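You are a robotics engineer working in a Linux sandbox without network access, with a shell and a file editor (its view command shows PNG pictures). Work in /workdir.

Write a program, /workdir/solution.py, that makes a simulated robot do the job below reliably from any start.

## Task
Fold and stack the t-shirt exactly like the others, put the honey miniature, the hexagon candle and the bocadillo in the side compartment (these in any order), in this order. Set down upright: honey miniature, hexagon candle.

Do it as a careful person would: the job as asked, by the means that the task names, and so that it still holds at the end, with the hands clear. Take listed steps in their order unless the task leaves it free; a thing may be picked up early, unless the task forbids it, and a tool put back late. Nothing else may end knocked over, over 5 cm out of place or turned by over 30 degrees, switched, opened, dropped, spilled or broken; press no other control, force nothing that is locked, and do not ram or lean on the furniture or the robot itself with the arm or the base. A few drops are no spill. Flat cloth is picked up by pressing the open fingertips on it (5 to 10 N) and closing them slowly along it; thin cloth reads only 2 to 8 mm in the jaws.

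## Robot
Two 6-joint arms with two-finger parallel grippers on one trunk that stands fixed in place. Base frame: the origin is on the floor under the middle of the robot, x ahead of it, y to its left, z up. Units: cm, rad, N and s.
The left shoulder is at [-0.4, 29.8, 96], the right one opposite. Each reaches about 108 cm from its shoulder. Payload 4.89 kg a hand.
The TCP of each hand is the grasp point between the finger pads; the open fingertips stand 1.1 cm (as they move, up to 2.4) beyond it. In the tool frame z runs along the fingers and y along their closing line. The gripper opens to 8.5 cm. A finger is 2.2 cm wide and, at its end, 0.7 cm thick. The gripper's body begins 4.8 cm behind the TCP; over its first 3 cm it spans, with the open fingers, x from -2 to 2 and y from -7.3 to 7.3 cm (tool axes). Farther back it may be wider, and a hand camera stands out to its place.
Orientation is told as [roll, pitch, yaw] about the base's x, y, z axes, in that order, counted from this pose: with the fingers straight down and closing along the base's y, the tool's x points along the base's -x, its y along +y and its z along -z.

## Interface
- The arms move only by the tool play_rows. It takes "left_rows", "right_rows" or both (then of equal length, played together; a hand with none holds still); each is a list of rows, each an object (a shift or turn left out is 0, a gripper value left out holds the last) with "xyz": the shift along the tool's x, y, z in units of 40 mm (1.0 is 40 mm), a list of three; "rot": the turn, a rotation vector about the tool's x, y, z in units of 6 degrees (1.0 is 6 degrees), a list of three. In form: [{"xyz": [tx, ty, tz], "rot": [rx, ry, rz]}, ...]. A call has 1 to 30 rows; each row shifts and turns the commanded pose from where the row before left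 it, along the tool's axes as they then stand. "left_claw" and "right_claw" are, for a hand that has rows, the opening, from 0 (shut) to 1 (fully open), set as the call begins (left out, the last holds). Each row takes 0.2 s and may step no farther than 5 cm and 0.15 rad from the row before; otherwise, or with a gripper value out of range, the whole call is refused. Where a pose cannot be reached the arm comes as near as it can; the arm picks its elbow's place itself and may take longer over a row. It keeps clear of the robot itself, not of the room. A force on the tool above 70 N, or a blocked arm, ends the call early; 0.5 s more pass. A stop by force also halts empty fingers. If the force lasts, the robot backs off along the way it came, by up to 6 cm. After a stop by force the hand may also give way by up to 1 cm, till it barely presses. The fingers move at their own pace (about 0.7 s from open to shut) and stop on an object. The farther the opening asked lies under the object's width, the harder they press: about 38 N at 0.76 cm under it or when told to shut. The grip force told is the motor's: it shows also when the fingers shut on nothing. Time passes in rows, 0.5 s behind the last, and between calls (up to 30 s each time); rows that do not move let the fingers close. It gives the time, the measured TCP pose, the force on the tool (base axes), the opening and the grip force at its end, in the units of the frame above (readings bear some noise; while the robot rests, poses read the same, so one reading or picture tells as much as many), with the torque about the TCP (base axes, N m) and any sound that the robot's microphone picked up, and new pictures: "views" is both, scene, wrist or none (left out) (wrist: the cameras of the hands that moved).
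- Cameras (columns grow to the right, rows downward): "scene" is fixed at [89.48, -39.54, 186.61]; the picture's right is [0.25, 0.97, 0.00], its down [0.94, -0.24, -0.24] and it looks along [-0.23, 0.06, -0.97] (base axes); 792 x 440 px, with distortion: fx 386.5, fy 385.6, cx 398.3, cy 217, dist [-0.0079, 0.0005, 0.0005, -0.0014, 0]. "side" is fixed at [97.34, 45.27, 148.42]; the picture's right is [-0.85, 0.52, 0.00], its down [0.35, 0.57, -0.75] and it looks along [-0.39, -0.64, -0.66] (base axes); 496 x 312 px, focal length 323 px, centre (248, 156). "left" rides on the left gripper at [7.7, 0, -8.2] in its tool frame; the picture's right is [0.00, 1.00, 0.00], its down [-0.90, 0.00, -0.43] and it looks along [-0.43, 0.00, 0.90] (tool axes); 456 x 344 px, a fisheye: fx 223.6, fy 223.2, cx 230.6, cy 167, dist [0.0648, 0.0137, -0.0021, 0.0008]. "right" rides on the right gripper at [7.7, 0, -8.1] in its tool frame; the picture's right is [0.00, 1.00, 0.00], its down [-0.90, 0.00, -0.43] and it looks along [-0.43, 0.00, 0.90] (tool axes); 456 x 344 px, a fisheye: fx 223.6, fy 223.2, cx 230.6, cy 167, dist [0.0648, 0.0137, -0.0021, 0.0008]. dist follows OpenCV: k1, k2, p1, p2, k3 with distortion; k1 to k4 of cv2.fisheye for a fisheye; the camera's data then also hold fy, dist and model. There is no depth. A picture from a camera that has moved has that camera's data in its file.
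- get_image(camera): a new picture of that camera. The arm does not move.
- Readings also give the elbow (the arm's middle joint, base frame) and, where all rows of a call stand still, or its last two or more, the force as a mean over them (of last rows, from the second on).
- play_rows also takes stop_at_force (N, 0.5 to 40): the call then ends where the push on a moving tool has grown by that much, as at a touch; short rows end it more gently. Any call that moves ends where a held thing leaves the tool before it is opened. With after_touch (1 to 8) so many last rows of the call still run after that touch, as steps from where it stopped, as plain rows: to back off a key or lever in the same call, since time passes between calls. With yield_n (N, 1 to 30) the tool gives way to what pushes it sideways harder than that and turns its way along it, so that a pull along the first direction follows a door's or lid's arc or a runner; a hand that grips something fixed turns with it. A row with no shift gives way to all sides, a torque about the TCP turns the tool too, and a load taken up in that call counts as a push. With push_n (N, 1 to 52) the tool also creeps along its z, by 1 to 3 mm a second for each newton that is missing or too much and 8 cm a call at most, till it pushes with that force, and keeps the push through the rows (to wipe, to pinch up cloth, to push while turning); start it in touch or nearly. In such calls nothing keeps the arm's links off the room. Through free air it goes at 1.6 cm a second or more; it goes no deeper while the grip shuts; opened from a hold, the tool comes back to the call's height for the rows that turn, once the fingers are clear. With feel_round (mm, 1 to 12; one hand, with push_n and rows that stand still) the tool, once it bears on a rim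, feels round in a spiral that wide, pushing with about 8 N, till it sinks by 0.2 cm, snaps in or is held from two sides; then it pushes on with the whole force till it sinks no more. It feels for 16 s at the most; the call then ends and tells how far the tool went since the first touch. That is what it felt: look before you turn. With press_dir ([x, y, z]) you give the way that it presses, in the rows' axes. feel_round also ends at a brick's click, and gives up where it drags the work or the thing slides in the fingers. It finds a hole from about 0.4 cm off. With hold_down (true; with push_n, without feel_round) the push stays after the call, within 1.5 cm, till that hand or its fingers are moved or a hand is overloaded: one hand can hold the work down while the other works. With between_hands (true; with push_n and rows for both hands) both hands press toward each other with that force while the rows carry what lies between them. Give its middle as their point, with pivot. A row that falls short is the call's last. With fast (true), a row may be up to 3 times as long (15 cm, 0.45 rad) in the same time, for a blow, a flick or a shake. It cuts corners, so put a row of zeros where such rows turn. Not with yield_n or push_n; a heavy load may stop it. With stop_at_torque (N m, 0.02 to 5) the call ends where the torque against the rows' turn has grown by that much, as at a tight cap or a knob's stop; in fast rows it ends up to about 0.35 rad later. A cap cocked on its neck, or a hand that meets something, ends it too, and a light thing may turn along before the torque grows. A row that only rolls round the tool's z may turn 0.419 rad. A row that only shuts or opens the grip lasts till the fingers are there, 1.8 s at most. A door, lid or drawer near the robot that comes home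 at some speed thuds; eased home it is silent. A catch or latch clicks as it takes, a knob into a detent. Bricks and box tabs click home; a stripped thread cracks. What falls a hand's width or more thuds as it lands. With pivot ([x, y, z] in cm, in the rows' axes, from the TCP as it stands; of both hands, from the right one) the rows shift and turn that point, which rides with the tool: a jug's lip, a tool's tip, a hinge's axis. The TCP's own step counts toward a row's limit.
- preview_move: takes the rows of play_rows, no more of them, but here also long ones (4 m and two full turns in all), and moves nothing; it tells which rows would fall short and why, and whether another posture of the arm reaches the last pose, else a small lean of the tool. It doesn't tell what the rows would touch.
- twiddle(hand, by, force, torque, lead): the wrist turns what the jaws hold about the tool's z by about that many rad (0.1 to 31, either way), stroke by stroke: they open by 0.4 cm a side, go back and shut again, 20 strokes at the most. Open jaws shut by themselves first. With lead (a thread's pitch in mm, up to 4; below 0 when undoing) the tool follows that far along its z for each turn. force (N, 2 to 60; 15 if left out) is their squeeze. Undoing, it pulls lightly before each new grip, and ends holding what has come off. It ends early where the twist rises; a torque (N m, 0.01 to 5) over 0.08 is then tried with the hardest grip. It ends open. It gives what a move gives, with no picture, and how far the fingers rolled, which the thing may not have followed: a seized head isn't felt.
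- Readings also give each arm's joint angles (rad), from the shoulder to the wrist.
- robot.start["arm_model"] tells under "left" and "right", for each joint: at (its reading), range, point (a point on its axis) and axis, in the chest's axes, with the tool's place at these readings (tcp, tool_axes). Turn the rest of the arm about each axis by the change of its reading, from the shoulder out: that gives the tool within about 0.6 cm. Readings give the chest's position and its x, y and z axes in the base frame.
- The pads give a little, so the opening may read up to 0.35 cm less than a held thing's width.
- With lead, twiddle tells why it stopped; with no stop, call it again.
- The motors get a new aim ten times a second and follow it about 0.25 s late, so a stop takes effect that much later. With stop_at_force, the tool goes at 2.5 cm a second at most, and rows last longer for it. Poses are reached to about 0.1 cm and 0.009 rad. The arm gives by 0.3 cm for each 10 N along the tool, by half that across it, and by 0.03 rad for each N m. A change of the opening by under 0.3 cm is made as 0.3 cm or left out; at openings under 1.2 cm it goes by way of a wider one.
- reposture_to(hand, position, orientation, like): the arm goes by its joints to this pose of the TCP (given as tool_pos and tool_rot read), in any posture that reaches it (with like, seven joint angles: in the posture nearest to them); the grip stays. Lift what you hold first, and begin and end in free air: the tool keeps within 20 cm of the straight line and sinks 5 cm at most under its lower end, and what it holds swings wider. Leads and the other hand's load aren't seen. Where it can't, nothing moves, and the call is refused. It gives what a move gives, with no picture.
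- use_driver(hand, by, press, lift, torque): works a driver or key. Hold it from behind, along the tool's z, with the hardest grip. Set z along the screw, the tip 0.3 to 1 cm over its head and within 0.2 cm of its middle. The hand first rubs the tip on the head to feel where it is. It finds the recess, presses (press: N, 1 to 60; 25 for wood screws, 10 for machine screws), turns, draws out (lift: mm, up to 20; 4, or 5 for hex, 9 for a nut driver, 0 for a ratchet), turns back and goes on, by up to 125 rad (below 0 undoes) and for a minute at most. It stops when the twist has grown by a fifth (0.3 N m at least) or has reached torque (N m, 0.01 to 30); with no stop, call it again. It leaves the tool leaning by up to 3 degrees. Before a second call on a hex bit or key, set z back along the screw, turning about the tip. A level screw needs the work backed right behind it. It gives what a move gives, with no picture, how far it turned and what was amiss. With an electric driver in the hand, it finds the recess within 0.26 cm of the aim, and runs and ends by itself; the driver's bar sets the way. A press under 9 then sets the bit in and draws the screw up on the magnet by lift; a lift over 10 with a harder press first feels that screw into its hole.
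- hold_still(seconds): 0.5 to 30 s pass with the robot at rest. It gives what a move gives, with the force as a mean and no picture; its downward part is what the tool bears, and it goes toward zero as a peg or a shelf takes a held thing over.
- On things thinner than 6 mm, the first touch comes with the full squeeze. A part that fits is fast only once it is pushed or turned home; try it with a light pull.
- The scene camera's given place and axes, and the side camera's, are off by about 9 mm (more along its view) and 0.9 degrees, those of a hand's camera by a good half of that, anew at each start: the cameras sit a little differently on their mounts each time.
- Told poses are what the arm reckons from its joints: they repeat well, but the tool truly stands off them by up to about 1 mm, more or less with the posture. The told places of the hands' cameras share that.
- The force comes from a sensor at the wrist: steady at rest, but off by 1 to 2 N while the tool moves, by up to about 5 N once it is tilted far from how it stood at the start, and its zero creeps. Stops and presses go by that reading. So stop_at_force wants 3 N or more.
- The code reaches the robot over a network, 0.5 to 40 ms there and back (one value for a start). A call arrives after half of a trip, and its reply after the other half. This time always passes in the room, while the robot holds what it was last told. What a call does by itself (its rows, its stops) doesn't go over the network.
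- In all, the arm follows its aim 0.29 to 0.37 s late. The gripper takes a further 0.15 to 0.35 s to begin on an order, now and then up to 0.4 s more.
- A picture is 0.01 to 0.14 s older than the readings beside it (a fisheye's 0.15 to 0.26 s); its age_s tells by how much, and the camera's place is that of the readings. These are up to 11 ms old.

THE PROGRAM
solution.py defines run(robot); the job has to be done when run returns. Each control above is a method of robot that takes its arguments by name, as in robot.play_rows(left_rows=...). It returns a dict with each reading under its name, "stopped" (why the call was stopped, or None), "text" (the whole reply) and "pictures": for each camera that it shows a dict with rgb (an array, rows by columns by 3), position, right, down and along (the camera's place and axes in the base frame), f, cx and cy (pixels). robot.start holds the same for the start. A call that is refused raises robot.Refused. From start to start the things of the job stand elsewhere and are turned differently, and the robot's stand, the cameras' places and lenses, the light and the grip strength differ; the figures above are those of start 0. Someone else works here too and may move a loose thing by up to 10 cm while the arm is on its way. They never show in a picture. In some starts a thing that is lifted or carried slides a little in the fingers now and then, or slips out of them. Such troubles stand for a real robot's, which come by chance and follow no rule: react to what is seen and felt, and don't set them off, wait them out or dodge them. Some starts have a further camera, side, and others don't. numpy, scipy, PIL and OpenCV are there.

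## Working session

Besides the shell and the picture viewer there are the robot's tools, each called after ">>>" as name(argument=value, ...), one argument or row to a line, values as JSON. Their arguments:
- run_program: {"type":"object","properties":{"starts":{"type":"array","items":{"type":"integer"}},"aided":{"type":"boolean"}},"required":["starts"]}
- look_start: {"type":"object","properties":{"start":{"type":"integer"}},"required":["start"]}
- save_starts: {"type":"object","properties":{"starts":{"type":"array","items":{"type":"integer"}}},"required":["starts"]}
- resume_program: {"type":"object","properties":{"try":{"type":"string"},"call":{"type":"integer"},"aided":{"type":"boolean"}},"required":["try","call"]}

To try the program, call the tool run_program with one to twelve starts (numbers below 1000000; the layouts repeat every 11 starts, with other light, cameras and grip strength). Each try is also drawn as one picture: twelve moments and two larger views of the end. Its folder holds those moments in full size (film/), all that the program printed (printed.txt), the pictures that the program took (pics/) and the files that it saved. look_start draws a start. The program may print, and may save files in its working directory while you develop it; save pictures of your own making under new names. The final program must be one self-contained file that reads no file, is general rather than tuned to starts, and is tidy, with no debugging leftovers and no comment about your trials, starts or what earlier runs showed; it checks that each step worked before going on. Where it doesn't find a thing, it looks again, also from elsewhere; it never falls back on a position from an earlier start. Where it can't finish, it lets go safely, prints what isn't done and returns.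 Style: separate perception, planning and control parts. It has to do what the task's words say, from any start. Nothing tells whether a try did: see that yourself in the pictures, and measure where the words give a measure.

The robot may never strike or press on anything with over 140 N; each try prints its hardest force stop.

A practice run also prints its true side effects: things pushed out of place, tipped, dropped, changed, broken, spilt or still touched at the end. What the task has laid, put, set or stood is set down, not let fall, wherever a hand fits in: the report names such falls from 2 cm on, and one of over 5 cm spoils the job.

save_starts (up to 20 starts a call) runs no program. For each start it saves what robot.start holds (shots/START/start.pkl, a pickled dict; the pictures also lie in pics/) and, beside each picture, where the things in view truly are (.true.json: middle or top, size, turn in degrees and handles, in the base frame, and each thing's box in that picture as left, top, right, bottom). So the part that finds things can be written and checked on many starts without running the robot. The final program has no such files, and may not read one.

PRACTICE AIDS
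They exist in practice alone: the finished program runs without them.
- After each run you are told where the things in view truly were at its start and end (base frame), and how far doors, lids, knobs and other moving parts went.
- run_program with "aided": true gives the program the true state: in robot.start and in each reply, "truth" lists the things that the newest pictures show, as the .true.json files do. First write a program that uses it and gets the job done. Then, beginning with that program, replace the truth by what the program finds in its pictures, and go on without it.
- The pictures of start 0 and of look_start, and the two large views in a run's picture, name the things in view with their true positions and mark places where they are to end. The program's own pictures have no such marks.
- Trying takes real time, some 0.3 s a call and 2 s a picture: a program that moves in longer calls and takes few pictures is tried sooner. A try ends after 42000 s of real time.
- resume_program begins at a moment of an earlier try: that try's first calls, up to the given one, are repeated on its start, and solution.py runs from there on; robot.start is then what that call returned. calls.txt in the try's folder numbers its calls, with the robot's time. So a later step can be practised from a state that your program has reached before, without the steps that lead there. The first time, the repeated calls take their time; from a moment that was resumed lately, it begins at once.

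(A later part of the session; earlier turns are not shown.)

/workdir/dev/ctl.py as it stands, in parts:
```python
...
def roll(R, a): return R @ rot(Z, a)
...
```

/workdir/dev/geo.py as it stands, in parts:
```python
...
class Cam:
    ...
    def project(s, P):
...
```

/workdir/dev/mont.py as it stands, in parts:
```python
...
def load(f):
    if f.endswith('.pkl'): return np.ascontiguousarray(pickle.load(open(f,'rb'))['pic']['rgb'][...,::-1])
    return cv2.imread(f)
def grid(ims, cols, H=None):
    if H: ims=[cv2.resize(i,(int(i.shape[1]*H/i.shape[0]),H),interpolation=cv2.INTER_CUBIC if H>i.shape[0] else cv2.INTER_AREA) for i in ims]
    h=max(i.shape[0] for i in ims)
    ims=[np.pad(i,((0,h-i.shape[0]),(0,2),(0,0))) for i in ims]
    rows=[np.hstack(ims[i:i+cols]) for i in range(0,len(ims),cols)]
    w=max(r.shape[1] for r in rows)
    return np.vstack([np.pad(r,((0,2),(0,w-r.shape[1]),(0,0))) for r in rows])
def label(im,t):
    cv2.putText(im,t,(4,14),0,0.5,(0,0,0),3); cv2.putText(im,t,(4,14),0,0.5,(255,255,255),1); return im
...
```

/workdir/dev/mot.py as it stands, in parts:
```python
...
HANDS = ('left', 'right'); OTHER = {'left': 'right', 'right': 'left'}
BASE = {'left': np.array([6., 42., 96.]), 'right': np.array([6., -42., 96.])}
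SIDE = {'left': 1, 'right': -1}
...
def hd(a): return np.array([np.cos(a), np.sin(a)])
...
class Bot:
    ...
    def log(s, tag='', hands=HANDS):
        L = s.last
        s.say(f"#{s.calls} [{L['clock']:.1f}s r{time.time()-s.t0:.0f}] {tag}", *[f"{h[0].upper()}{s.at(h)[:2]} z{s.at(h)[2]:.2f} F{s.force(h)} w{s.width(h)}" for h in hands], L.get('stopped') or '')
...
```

View /workdir/v/a.png

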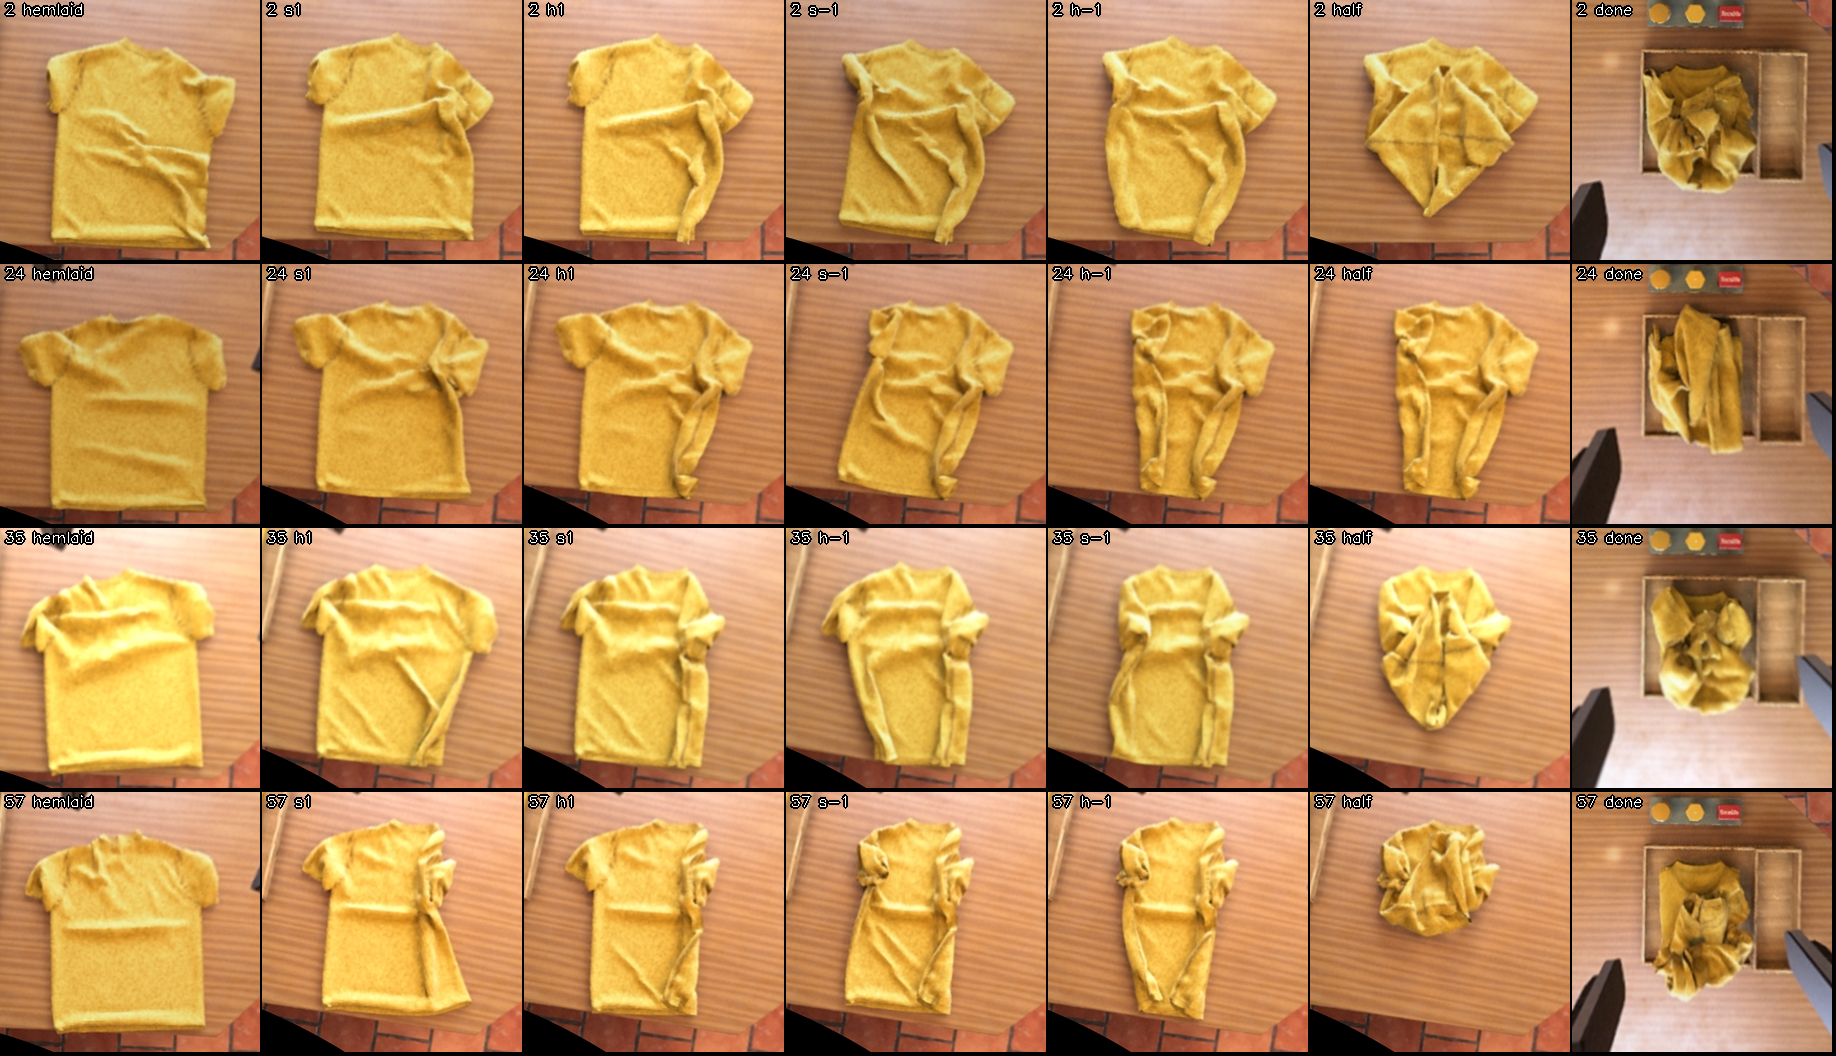

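```bash
cd /workdir/dev
grep -h "^\[.*'name': 'yellow" ../runs/008_start4/log.txt; head -8 ../runs/008_start6/log.txt | cut -c1-200 | tail -5; sed -n 6,14p ../runs/008_start6/log.txt | cut -c1-200
cat > site_.py <<'EOF'
from mot import *
def outside(poly, p):
    """signed distance of points to a convex polygon, >0 outside"""
    e = np.roll(poly, -1, 0) - poly; L = np.linalg.norm(e, axis=1); t = e/L[:, None]; n = np.c_[t[:, 1], -t[:, 0]]
    n *= np.sign(((poly - poly.mean(0))*n).sum(1))[:, None]
    d = p @ n.T - (poly*n).sum(1); s = p @ t.T - (poly*t).sum(1); far = np.hypot(d, s - np.clip(s, 0, L)).min(-1)
    return np.where(d.max(-1) > 0, far, -far)
class Frame:
    """x toward the right of someone at the hem, y from hem to collar"""
    def __init__(s, o, a): s.o = np.array(o[:2], float); s.a = a; s.M = np.array([hd(a - np.pi/2), hd(a)])
    def __call__(s, p): return s.o + np.asarray(p, float) @ s.M
    def local(s, p): return (np.asarray(p)[..., :2] - s.o) @ s.M.T
def both(pts): return [(sg*x, y) for x, y in pts for sg in (1, -1)]
def search(d, bare, cloth, reach, headings, pivot, over=(), soft=2.0, bias=None):
    from scipy.ndimage import map_coordinates
    G = np.stack(np.meshgrid(np.arange(0, 160, 1.), np.arange(-130, 130, 1.), indexing='ij'), -1)
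    field = {k: outside(d[k], G) for k in ('table', 'hamper', 'board')}
    X, Y, A = np.meshgrid(np.arange(25, 105, 1.5), np.arange(-80, 60, 1.5), np.radians(headings), indexing='ij')
    c = np.stack([X, Y], -1).reshape(-1, 2); A = A.ravel(); keep = (outside(d['table'], c) < 0) & (outside(d['hamper'], c) > 0); c, A = c[keep], A[keep]
    ey = np.c_[np.cos(A), np.sin(A)]; ex = np.c_[ey[:, 1], -ey[:, 0]]
    W = lambda p: c + (p[0] - pivot[0])*ex + (p[1] - pivot[1])*ey
    at = lambda k, p: map_coordinates(field[k], (W(p) + [0, 130]).T, order=1, mode='nearest')
    m = [np.minimum(-at('table', p) - 1, at('hamper', p) - 1.5) for p in bare] + [at('board', p) - 3 for p in list(bare) + list(cloth)] + [4 - at('table', p) for p in cloth]
    m += [at('board', p) for p in over] + [r - np.linalg.norm(W(p) - BASE[h][:2], axis=1) for h, p, r in reach]
    m = np.array(m); cost = np.exp(-np.clip(m, -30, 30)/soft).sum(0); i = cost.argmin()
    return Frame(W((0, 0))[i], A[i]), m[:, i].min(), int(m[:, i].argmin())
def collar_site(d, headings=np.arange(120, 281, 5)):
    R = [(h, (SIDE[h]*x, y), r) for h in HANDS for x, y, r in [(22, 16, 106), (22, 42, 105), (22, 33, 103.5), (13.5, 39, 101)]]
    return search(d, both([(15, 40), (6, 44), (0, 45), (14, 36), (7, 37)]), both([(24, 32), (21, 25), (16, 15), (8, 15), (16, 22), (8, 25), (20, 38)]), R, headings, (0, 40), both([(23, 42)]))
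def half_site(d, sg):
    R = [(h, (SIDE[h]*x, y), r) for h in HANDS for x, y, r in [(13.5, 40, 103), (13.5, 21, 105)]] + [('left', (sg*9.5, 23), 101), ('right', (sg*9.5, 41), 101)]
    return search(d, [(sg*x, y) for x in (6, 13) for y in (20, 28, 36, 44)], both([(24, 32), (21, 24), (16, 21), (16, 44), (8, 44), (8, 21), (0, 44), (20, 38)]), R, np.arange(170, 281, 5), (sg*9.5, 32))
if __name__ == '__main__':
    import cv2; from mont import *
    ims = []
    for L, d in pickle.load(open('layouts.pkl', 'rb')).items():
        f = lambda p: (np.array(p)[..., :2] - d['o']) @ d['A'].T; g = lambda p: np.round(np.stack([(f(p)[..., 0] + 12)*3.2, (90 - f(p)[..., 1])*3.2], -1)).astype(int)
        im = np.full((310, 440, 3), 255, np.uint8); cv2.polylines(im, [g(d['table'])], True, (0, 0, 0), 2)
        for k in ('hamper', 'board'): cv2.fillPoly(im, [g(d[k])], (60, 100, 160))
        for h, c in (('left', (0, 160, 0)), ('right', (200, 0, 0))): cv2.circle(im, tuple(g(BASE[h])), int(103*3.2), c, 1)
        txt = f'{L}:'
        for (F, m, i), y0, col in ((collar_site(d), 15, (0, 0, 255)), (half_site(d, 1), 21.5, (0, 200, 200)), (half_site(d, -1), 21.5, (255, 0, 255))):
            half = np.array([[15.5, y0], [16, 25], [21, 25], [24.5, 32], [15, 40], [6, 44], [0, 42]]); cv2.polylines(im, [g(F(np.vstack([half, half[::-1]*[-1, 1]])))], True, col, 2)
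            txt += f' {m:.1f}/{np.degrees(F.a):.0f}/c{i}'
        ims.append(label(im, txt))
    cv2.imwrite('../v/a.png', grid(ims, 4))
EOF
time python site_.py
```

```text
[58.4, -15.7, 78.2] {'name': 'yellow t-shirt', 'centre': [57.3, -18.0, 81.1], 'corners': [[48.2, -12.7, 80.2], [52.2, -30.4, 80.3], [70.7, -19.0, 79.6], [64.4, -4.9, 82.7]], 'top_z': 85.4, 'own_corners': [[60.0, -17.5, 82.2], [58.5, -15.6, 83.0], [58.0, -21.6, 79.4], [59.9, -27.5, 79.5]], 'lies_open': 0.28, 'neck': [57.2, -27.6, 79.6]}
#5 [10.4s r29] touch w0 R[ 83.9 -48.1] z74.43 F[-0.4  0.2  0.8] w0.0 stopped in row 6 (right hand): the force on the tool changed by as much as was asked; the commanded pose now lies on the row's line
#7 [14.1s r37] touch w5 R[ 84.  -48.3] z74.13 F[-0.3  0.3  1.3] w4.96 stopped in row 6 (right hand): the force on the tool changed by as much as was asked; the commanded pose now lies on the row's lin
#11 [20.7s r109]   pressed R[101.4 -66.8] z74.66 F[-0.9  0.   5. ] w4.96 
#12 [22.3s r190]   shut R[101.5 -66.7] z74.92 F[0.5 1.9 8.5] w0.24 
#13 [26.7s r322] hung L[51.1  1.8] z108.02 F[-0.9  2.1  0. ] w8.52 R[ 76.  -26.8] z139.94 F[1.1 0.  0. ] w0.24 
#11 [20.7s r109]   pressed R[101.4 -66.8] z74.66 F[-0.9  0.   5. ] w4.96 
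#12 [22.3s r190]   shut R[101.5 -66.7] z74.92 F[0.5 1.9 8.5] w0.24 
#13 [26.7s r322] hung L[51.1  1.8] z108.02 F[-0.9  2.1  0. ] w8.52 R[ 76.  -26.8] z139.94 F[1.1 0.  0. ] w0.24 
  hang [ 76.  -26.7 106.7] [ 76.6 -29.3  91.7] [ 76.  -17.7  93.9] [ 76.1 -26.8 139.9] [ 71.5 -23.3 115. ]
#16 [30.6s r441] air grasp L[ 77.1 -18.8] z94.54 F[-0.9  2.8  0.3] w0.0 R[ 76.  -26.8] z139.94 F[ 1.2 -0.6  0.2] w0.24 
#17 [33.6s r533] level L[ 64.4 -26.4] z116.46 F[-0.6  1.8 -0.2] w0.0 R[ 79.  -62.4] z116.45 F[ 0.4 -0.3  0.9] w0.24 
   stretch 41.0 0.09
   stretch 43.0 0.15
   stretch 45.0 0.19
real	0m10.467s
user	0m13.478s
sys	0m0.964s
```

View /workdir/v/a.png

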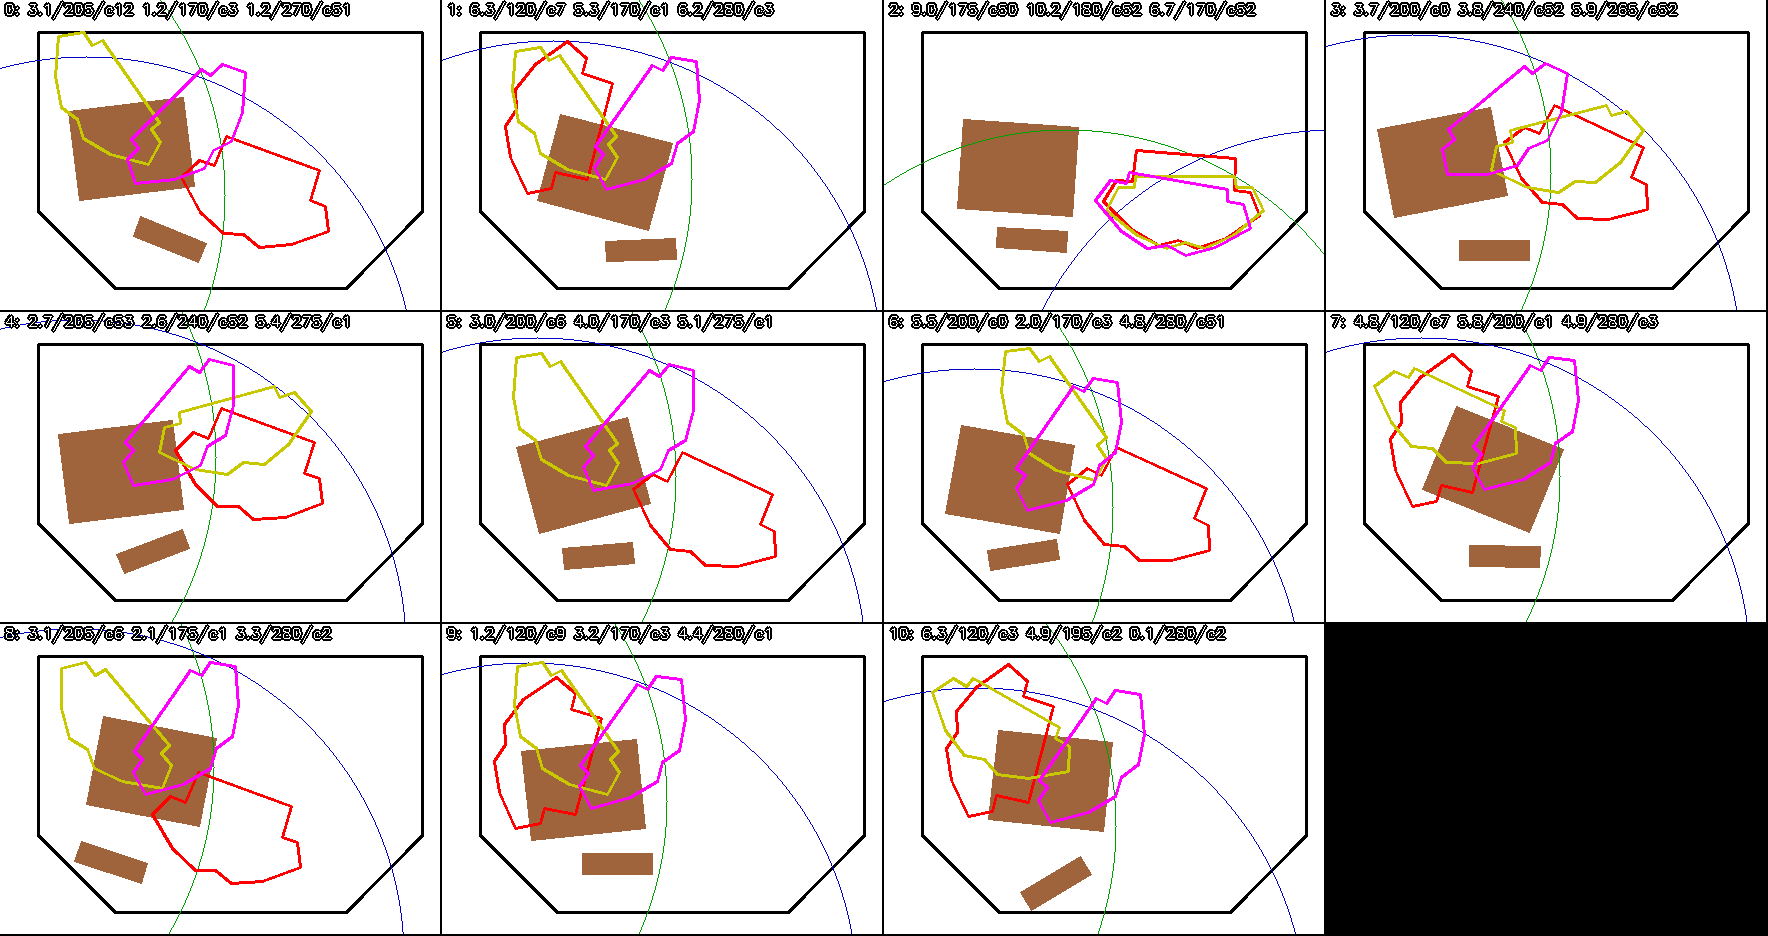

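```bash
cd /workdir/dev; cat > t10.py <<'EOF'
from mot import *; from mont import *; import glob
def yellow(rgb):
    L = np.log(cv2.GaussianBlur(rgb.astype(np.float32), (0, 0), 0.8) + 12); return 2*L[..., 1] - L[..., 0] - L[..., 2]
fs = [glob.glob(f'../runs/008_start{s}/*{t}*.pkl')[0] for s, t in [(35,'laid'),(24,'laid'),(4,'laid'),(3,'pile'),(14,'done'),(5,'h1'),(13,'h1'),(46,'h1'),(15,'s_scene'),(57,'s_scene')]]
ims = []
for f in fs:
    im = load(f); y = yellow(im[..., ::-1]); im = cv2.resize(im, (380, 280)); c = cv2.applyColorMap(np.clip((y + 0.4)/1.6*255, 0, 255).astype(np.uint8), cv2.COLORMAP_TURBO)
    ims.append(np.vstack([label(im, f[16:]), cv2.resize(c, (380, 280))]))
cv2.imwrite('../v/a.png', grid(ims, 5))
EOF
python t10.py
```

```text
(no output)
```

View /workdir/v/a.png

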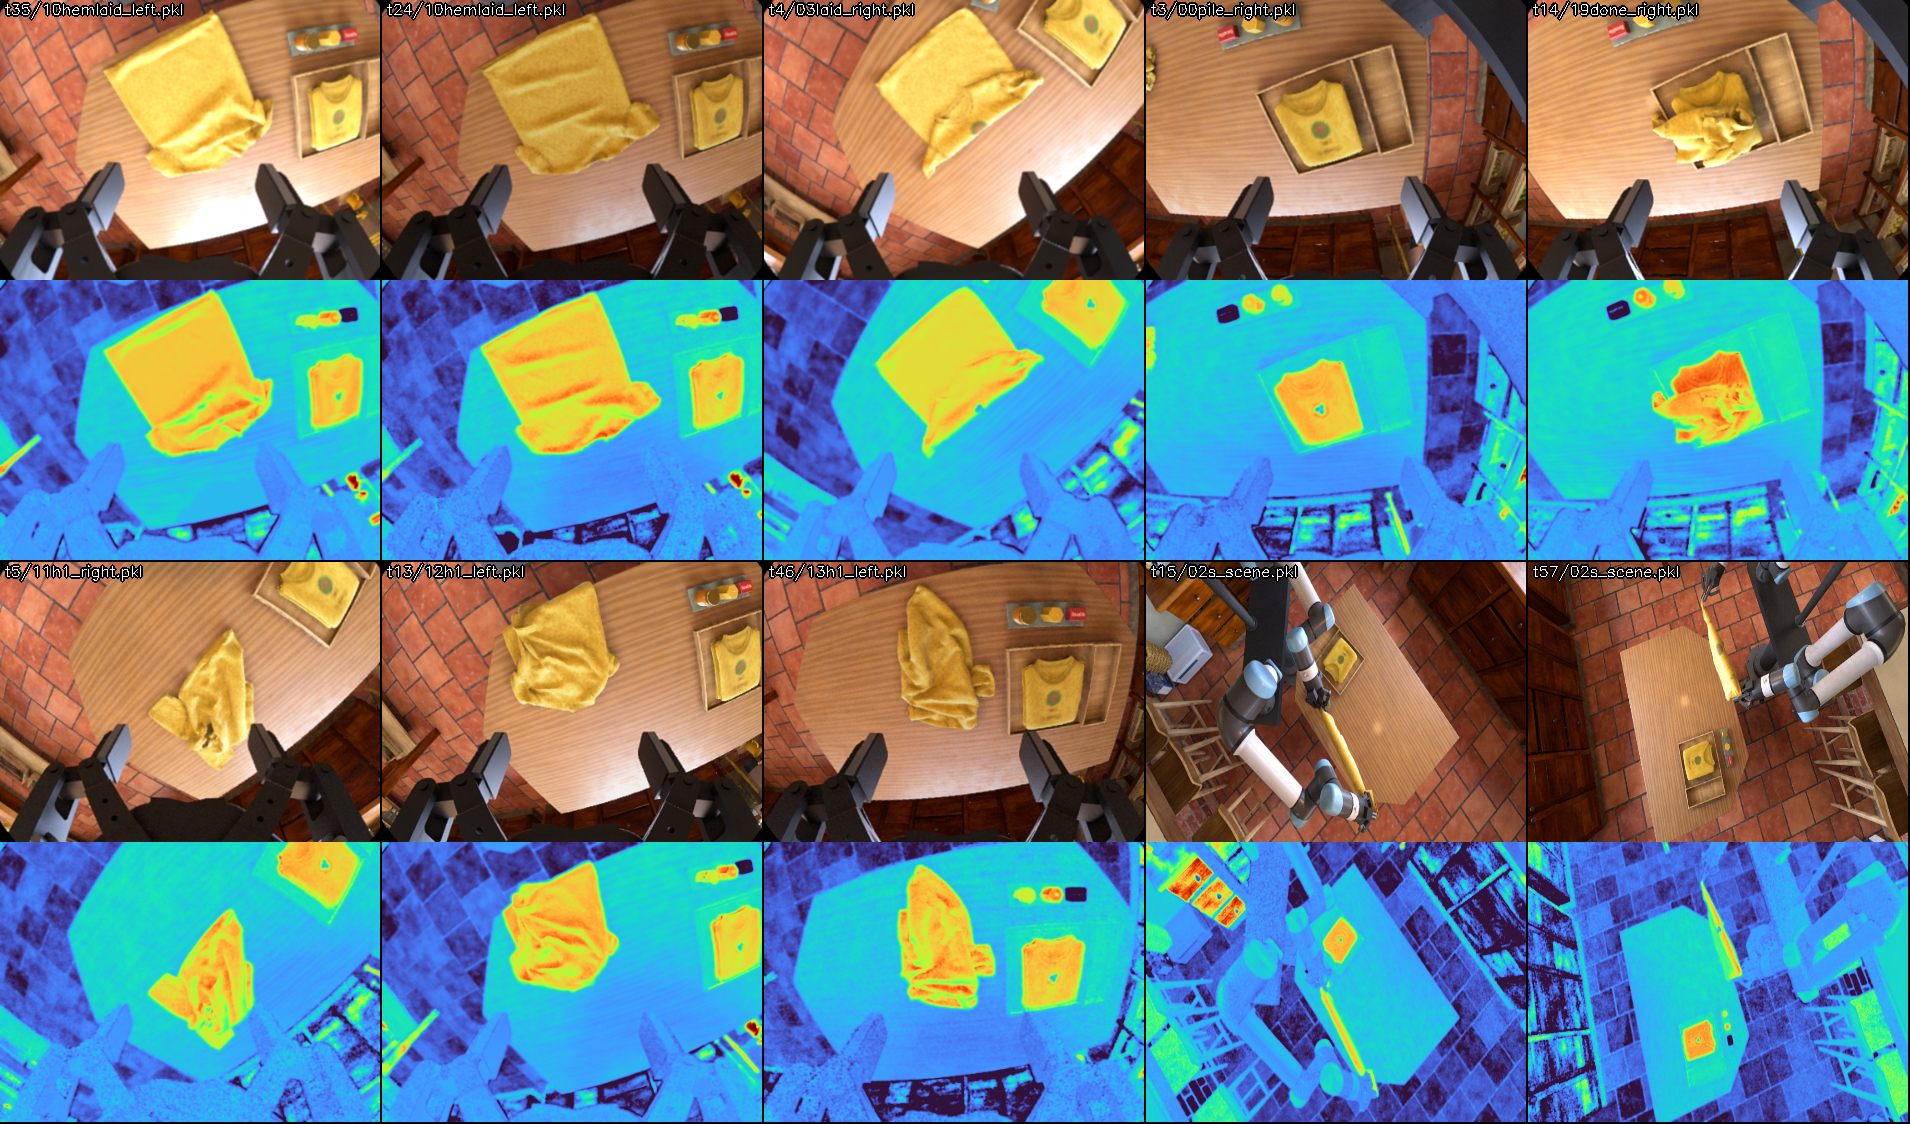

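```bash
cd /workdir/dev; cat > t11.py <<'EOF'
from mot import *; from mont import *; import glob
ims = []
for s in [2,13,24,35,46,57,3,4,5,6,14,15]:
    d = pickle.load(open(f'../runs/008_start{s}/01h1_left.pkl','rb')); C = Cam(d['pic']); im = np.ascontiguousarray(C.rgb[..., ::-1])
    t = [t for t in d['truth'] if t['name'] == 'yellow t-shirt'][0]
    for i, p in enumerate(t['own_corners'] + [t['neck']]):
        u = tuple(C.project(p).astype(int)); cv2.circle(im, u, 3, (255, 0, 0), 1); cv2.putText(im, '0123n'[i], (u[0] + 5, u[1]), 0, 0.45, (255, 255, 255), 1)
    ims.append(label(im[:, 110:350].copy(), str(s)))
    print(s, open(f'../runs/008_start{s}/log.txt').read().split('hang')[1].split('\n')[0], '|', open(f'../runs/008_start{s}/log.txt').read().split('air grasp')[1].split('R[')[0])
cv2.imwrite('../v/a.png', grid(ims, 6, 440))
EOF
python t11.py
```

```text
2 ed by as much as was asked; the commanded pose now lies on the row's line, as far along as the tool got |  L[71.6 -5.2] z99.45 F[ 0.5 -2.7 -1.1] w0.56 
13 ed by as much as was asked; the commanded pose now lies on the row's line, as far along as the tool got |  L[72.9 -2.9] z99.52 F[-1.7  0.6  1.5] w0.4 
24 ed by as much as was asked; the commanded pose now lies on the row's line, as far along as the tool got |  L[68.  -0.7] z99.76 F[-1.2 -1.3  1.7] w0.29 
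35 ed by as much as was asked; the commanded pose now lies on the row's line, as far along as the tool got |  L[72.2  0.9] z99.17 F[ 0.9  0.7 -1.8] w0.36 
46 ed by as much as was asked; the commanded pose now lies on the row's line, as far along as the tool got |  L[70.5 -3.7] z99.67 F[ 1.2  3.5 -4.5] w0.29 
57 ed by as much as was asked; the commanded pose now lies on the row's line, as far along as the tool got |  L[81.6 -0.6] z100.03 F[ 0.5 -0.2 -1.4] w0.26 
3 ed by as much as was asked; the commanded pose now lies on the row's line, as far along as the tool got |  L[ 74.8 -27.1] z93.71 F[ 0.4  1.3 -1. ] w0.24 
4 ed by as much as was asked; the commanded pose now lies on the row's line, as far along as the tool got |  L[ 69.6 -31.5] z93.90 F[ 0.4 -4.   6.1] w0.23 
5 ed by as much as was asked; the commanded pose now lies on the row's line, as far along as the tool got |  L[ 77.7 -33.6] z113.70 F[ 1.8 -1.9  1.9] w0.72 
6 ed by as much as was asked; the commanded pose now lies on the row's line, as far along as the tool got |  L[ 77.1 -18.8] z94.54 F[-0.9  2.8  0.3] w0.0 
14 ed by as much as was asked; the commanded pose now lies on the row's line, as far along as the tool got |  L[ 71.1 -27.2] z93.56 F[ 0.3  1.1 -0.5] w0.27 
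15 ed by as much as was asked; the commanded pose now lies on the row's line, as far along as the tool got |  L[ 74.6 -27.3] z93.47 F[-1.4 -2.3  1.7] w0.25 
```

View /workdir/v/a.png

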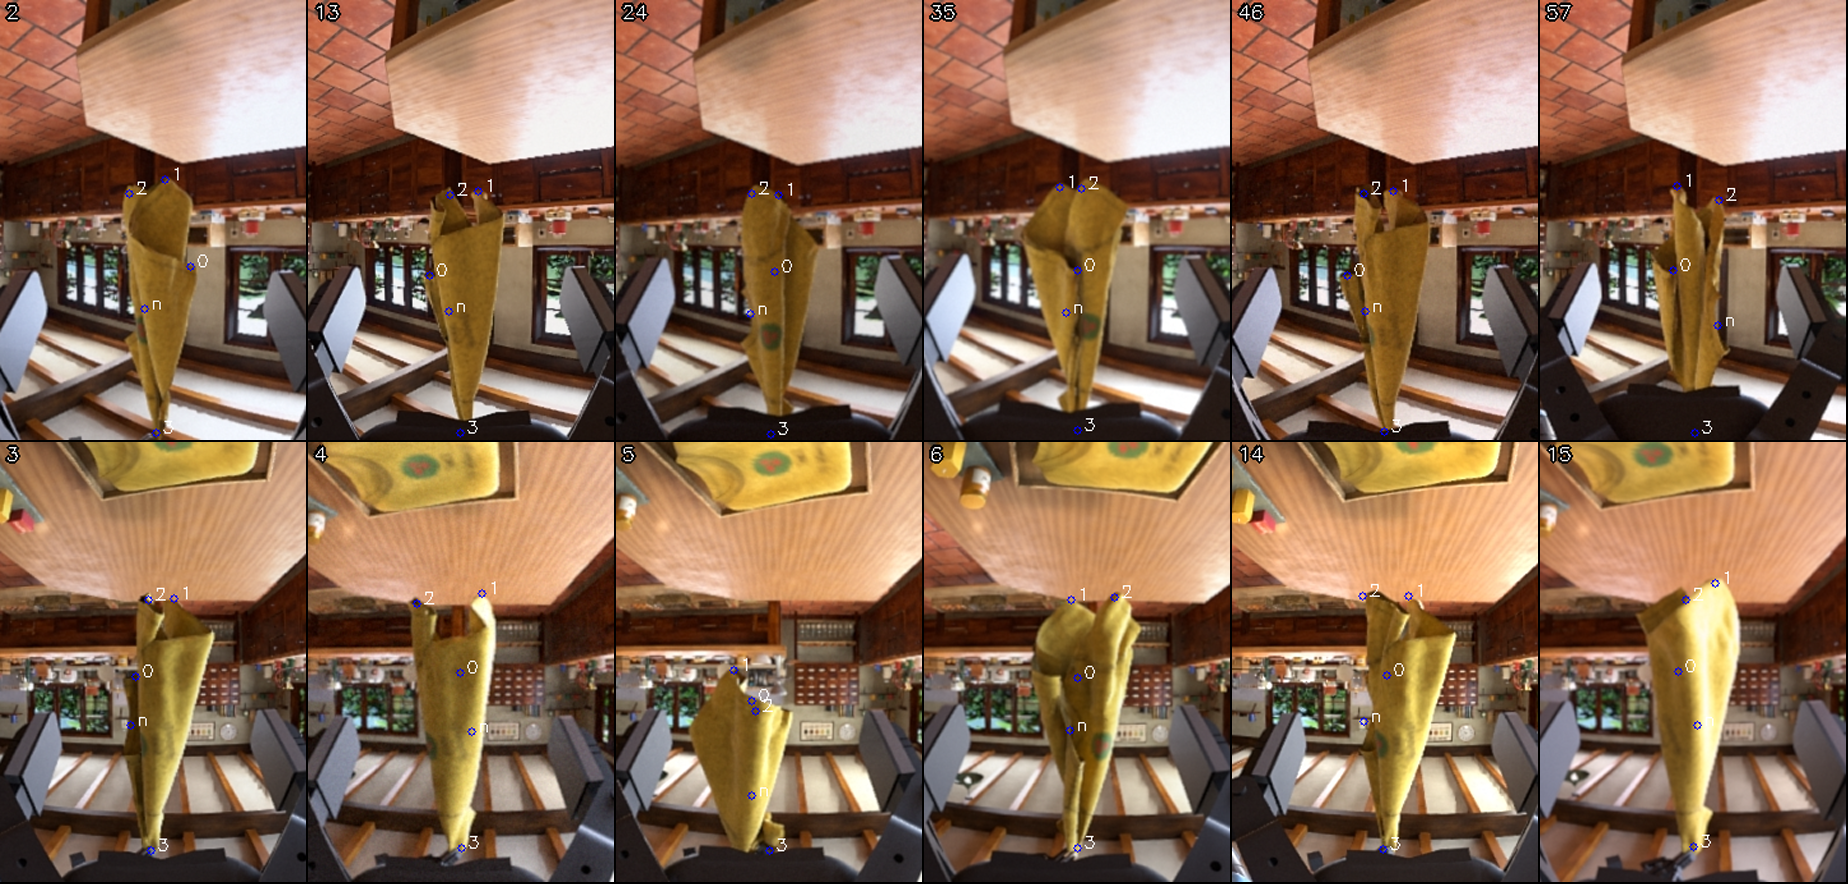

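```bash
cd /workdir; ls; ls dev; cat solution.py
```

```text
dev
pics
runs
shots
solution.py
start0
v
__pycache__
ctl.py
exp.py
exp5.py
fake.py
geo.py
kin.py
layouts.pkl
mont.py
mot.py
sheet.py
site_.py
t1.py
t10.py
t11.py
t2.py
t3.py
t4.py
t5.py
t6.py
t7.py
t8.py
t9.py
import sys, os, re
sys.path.insert(0, '/workdir/dev')
def run(robot):
    import exp
    m = re.search(r'start(\d+)', os.getcwd())
    exp.run(robot, int(m.group(1)) if m else 0)
```

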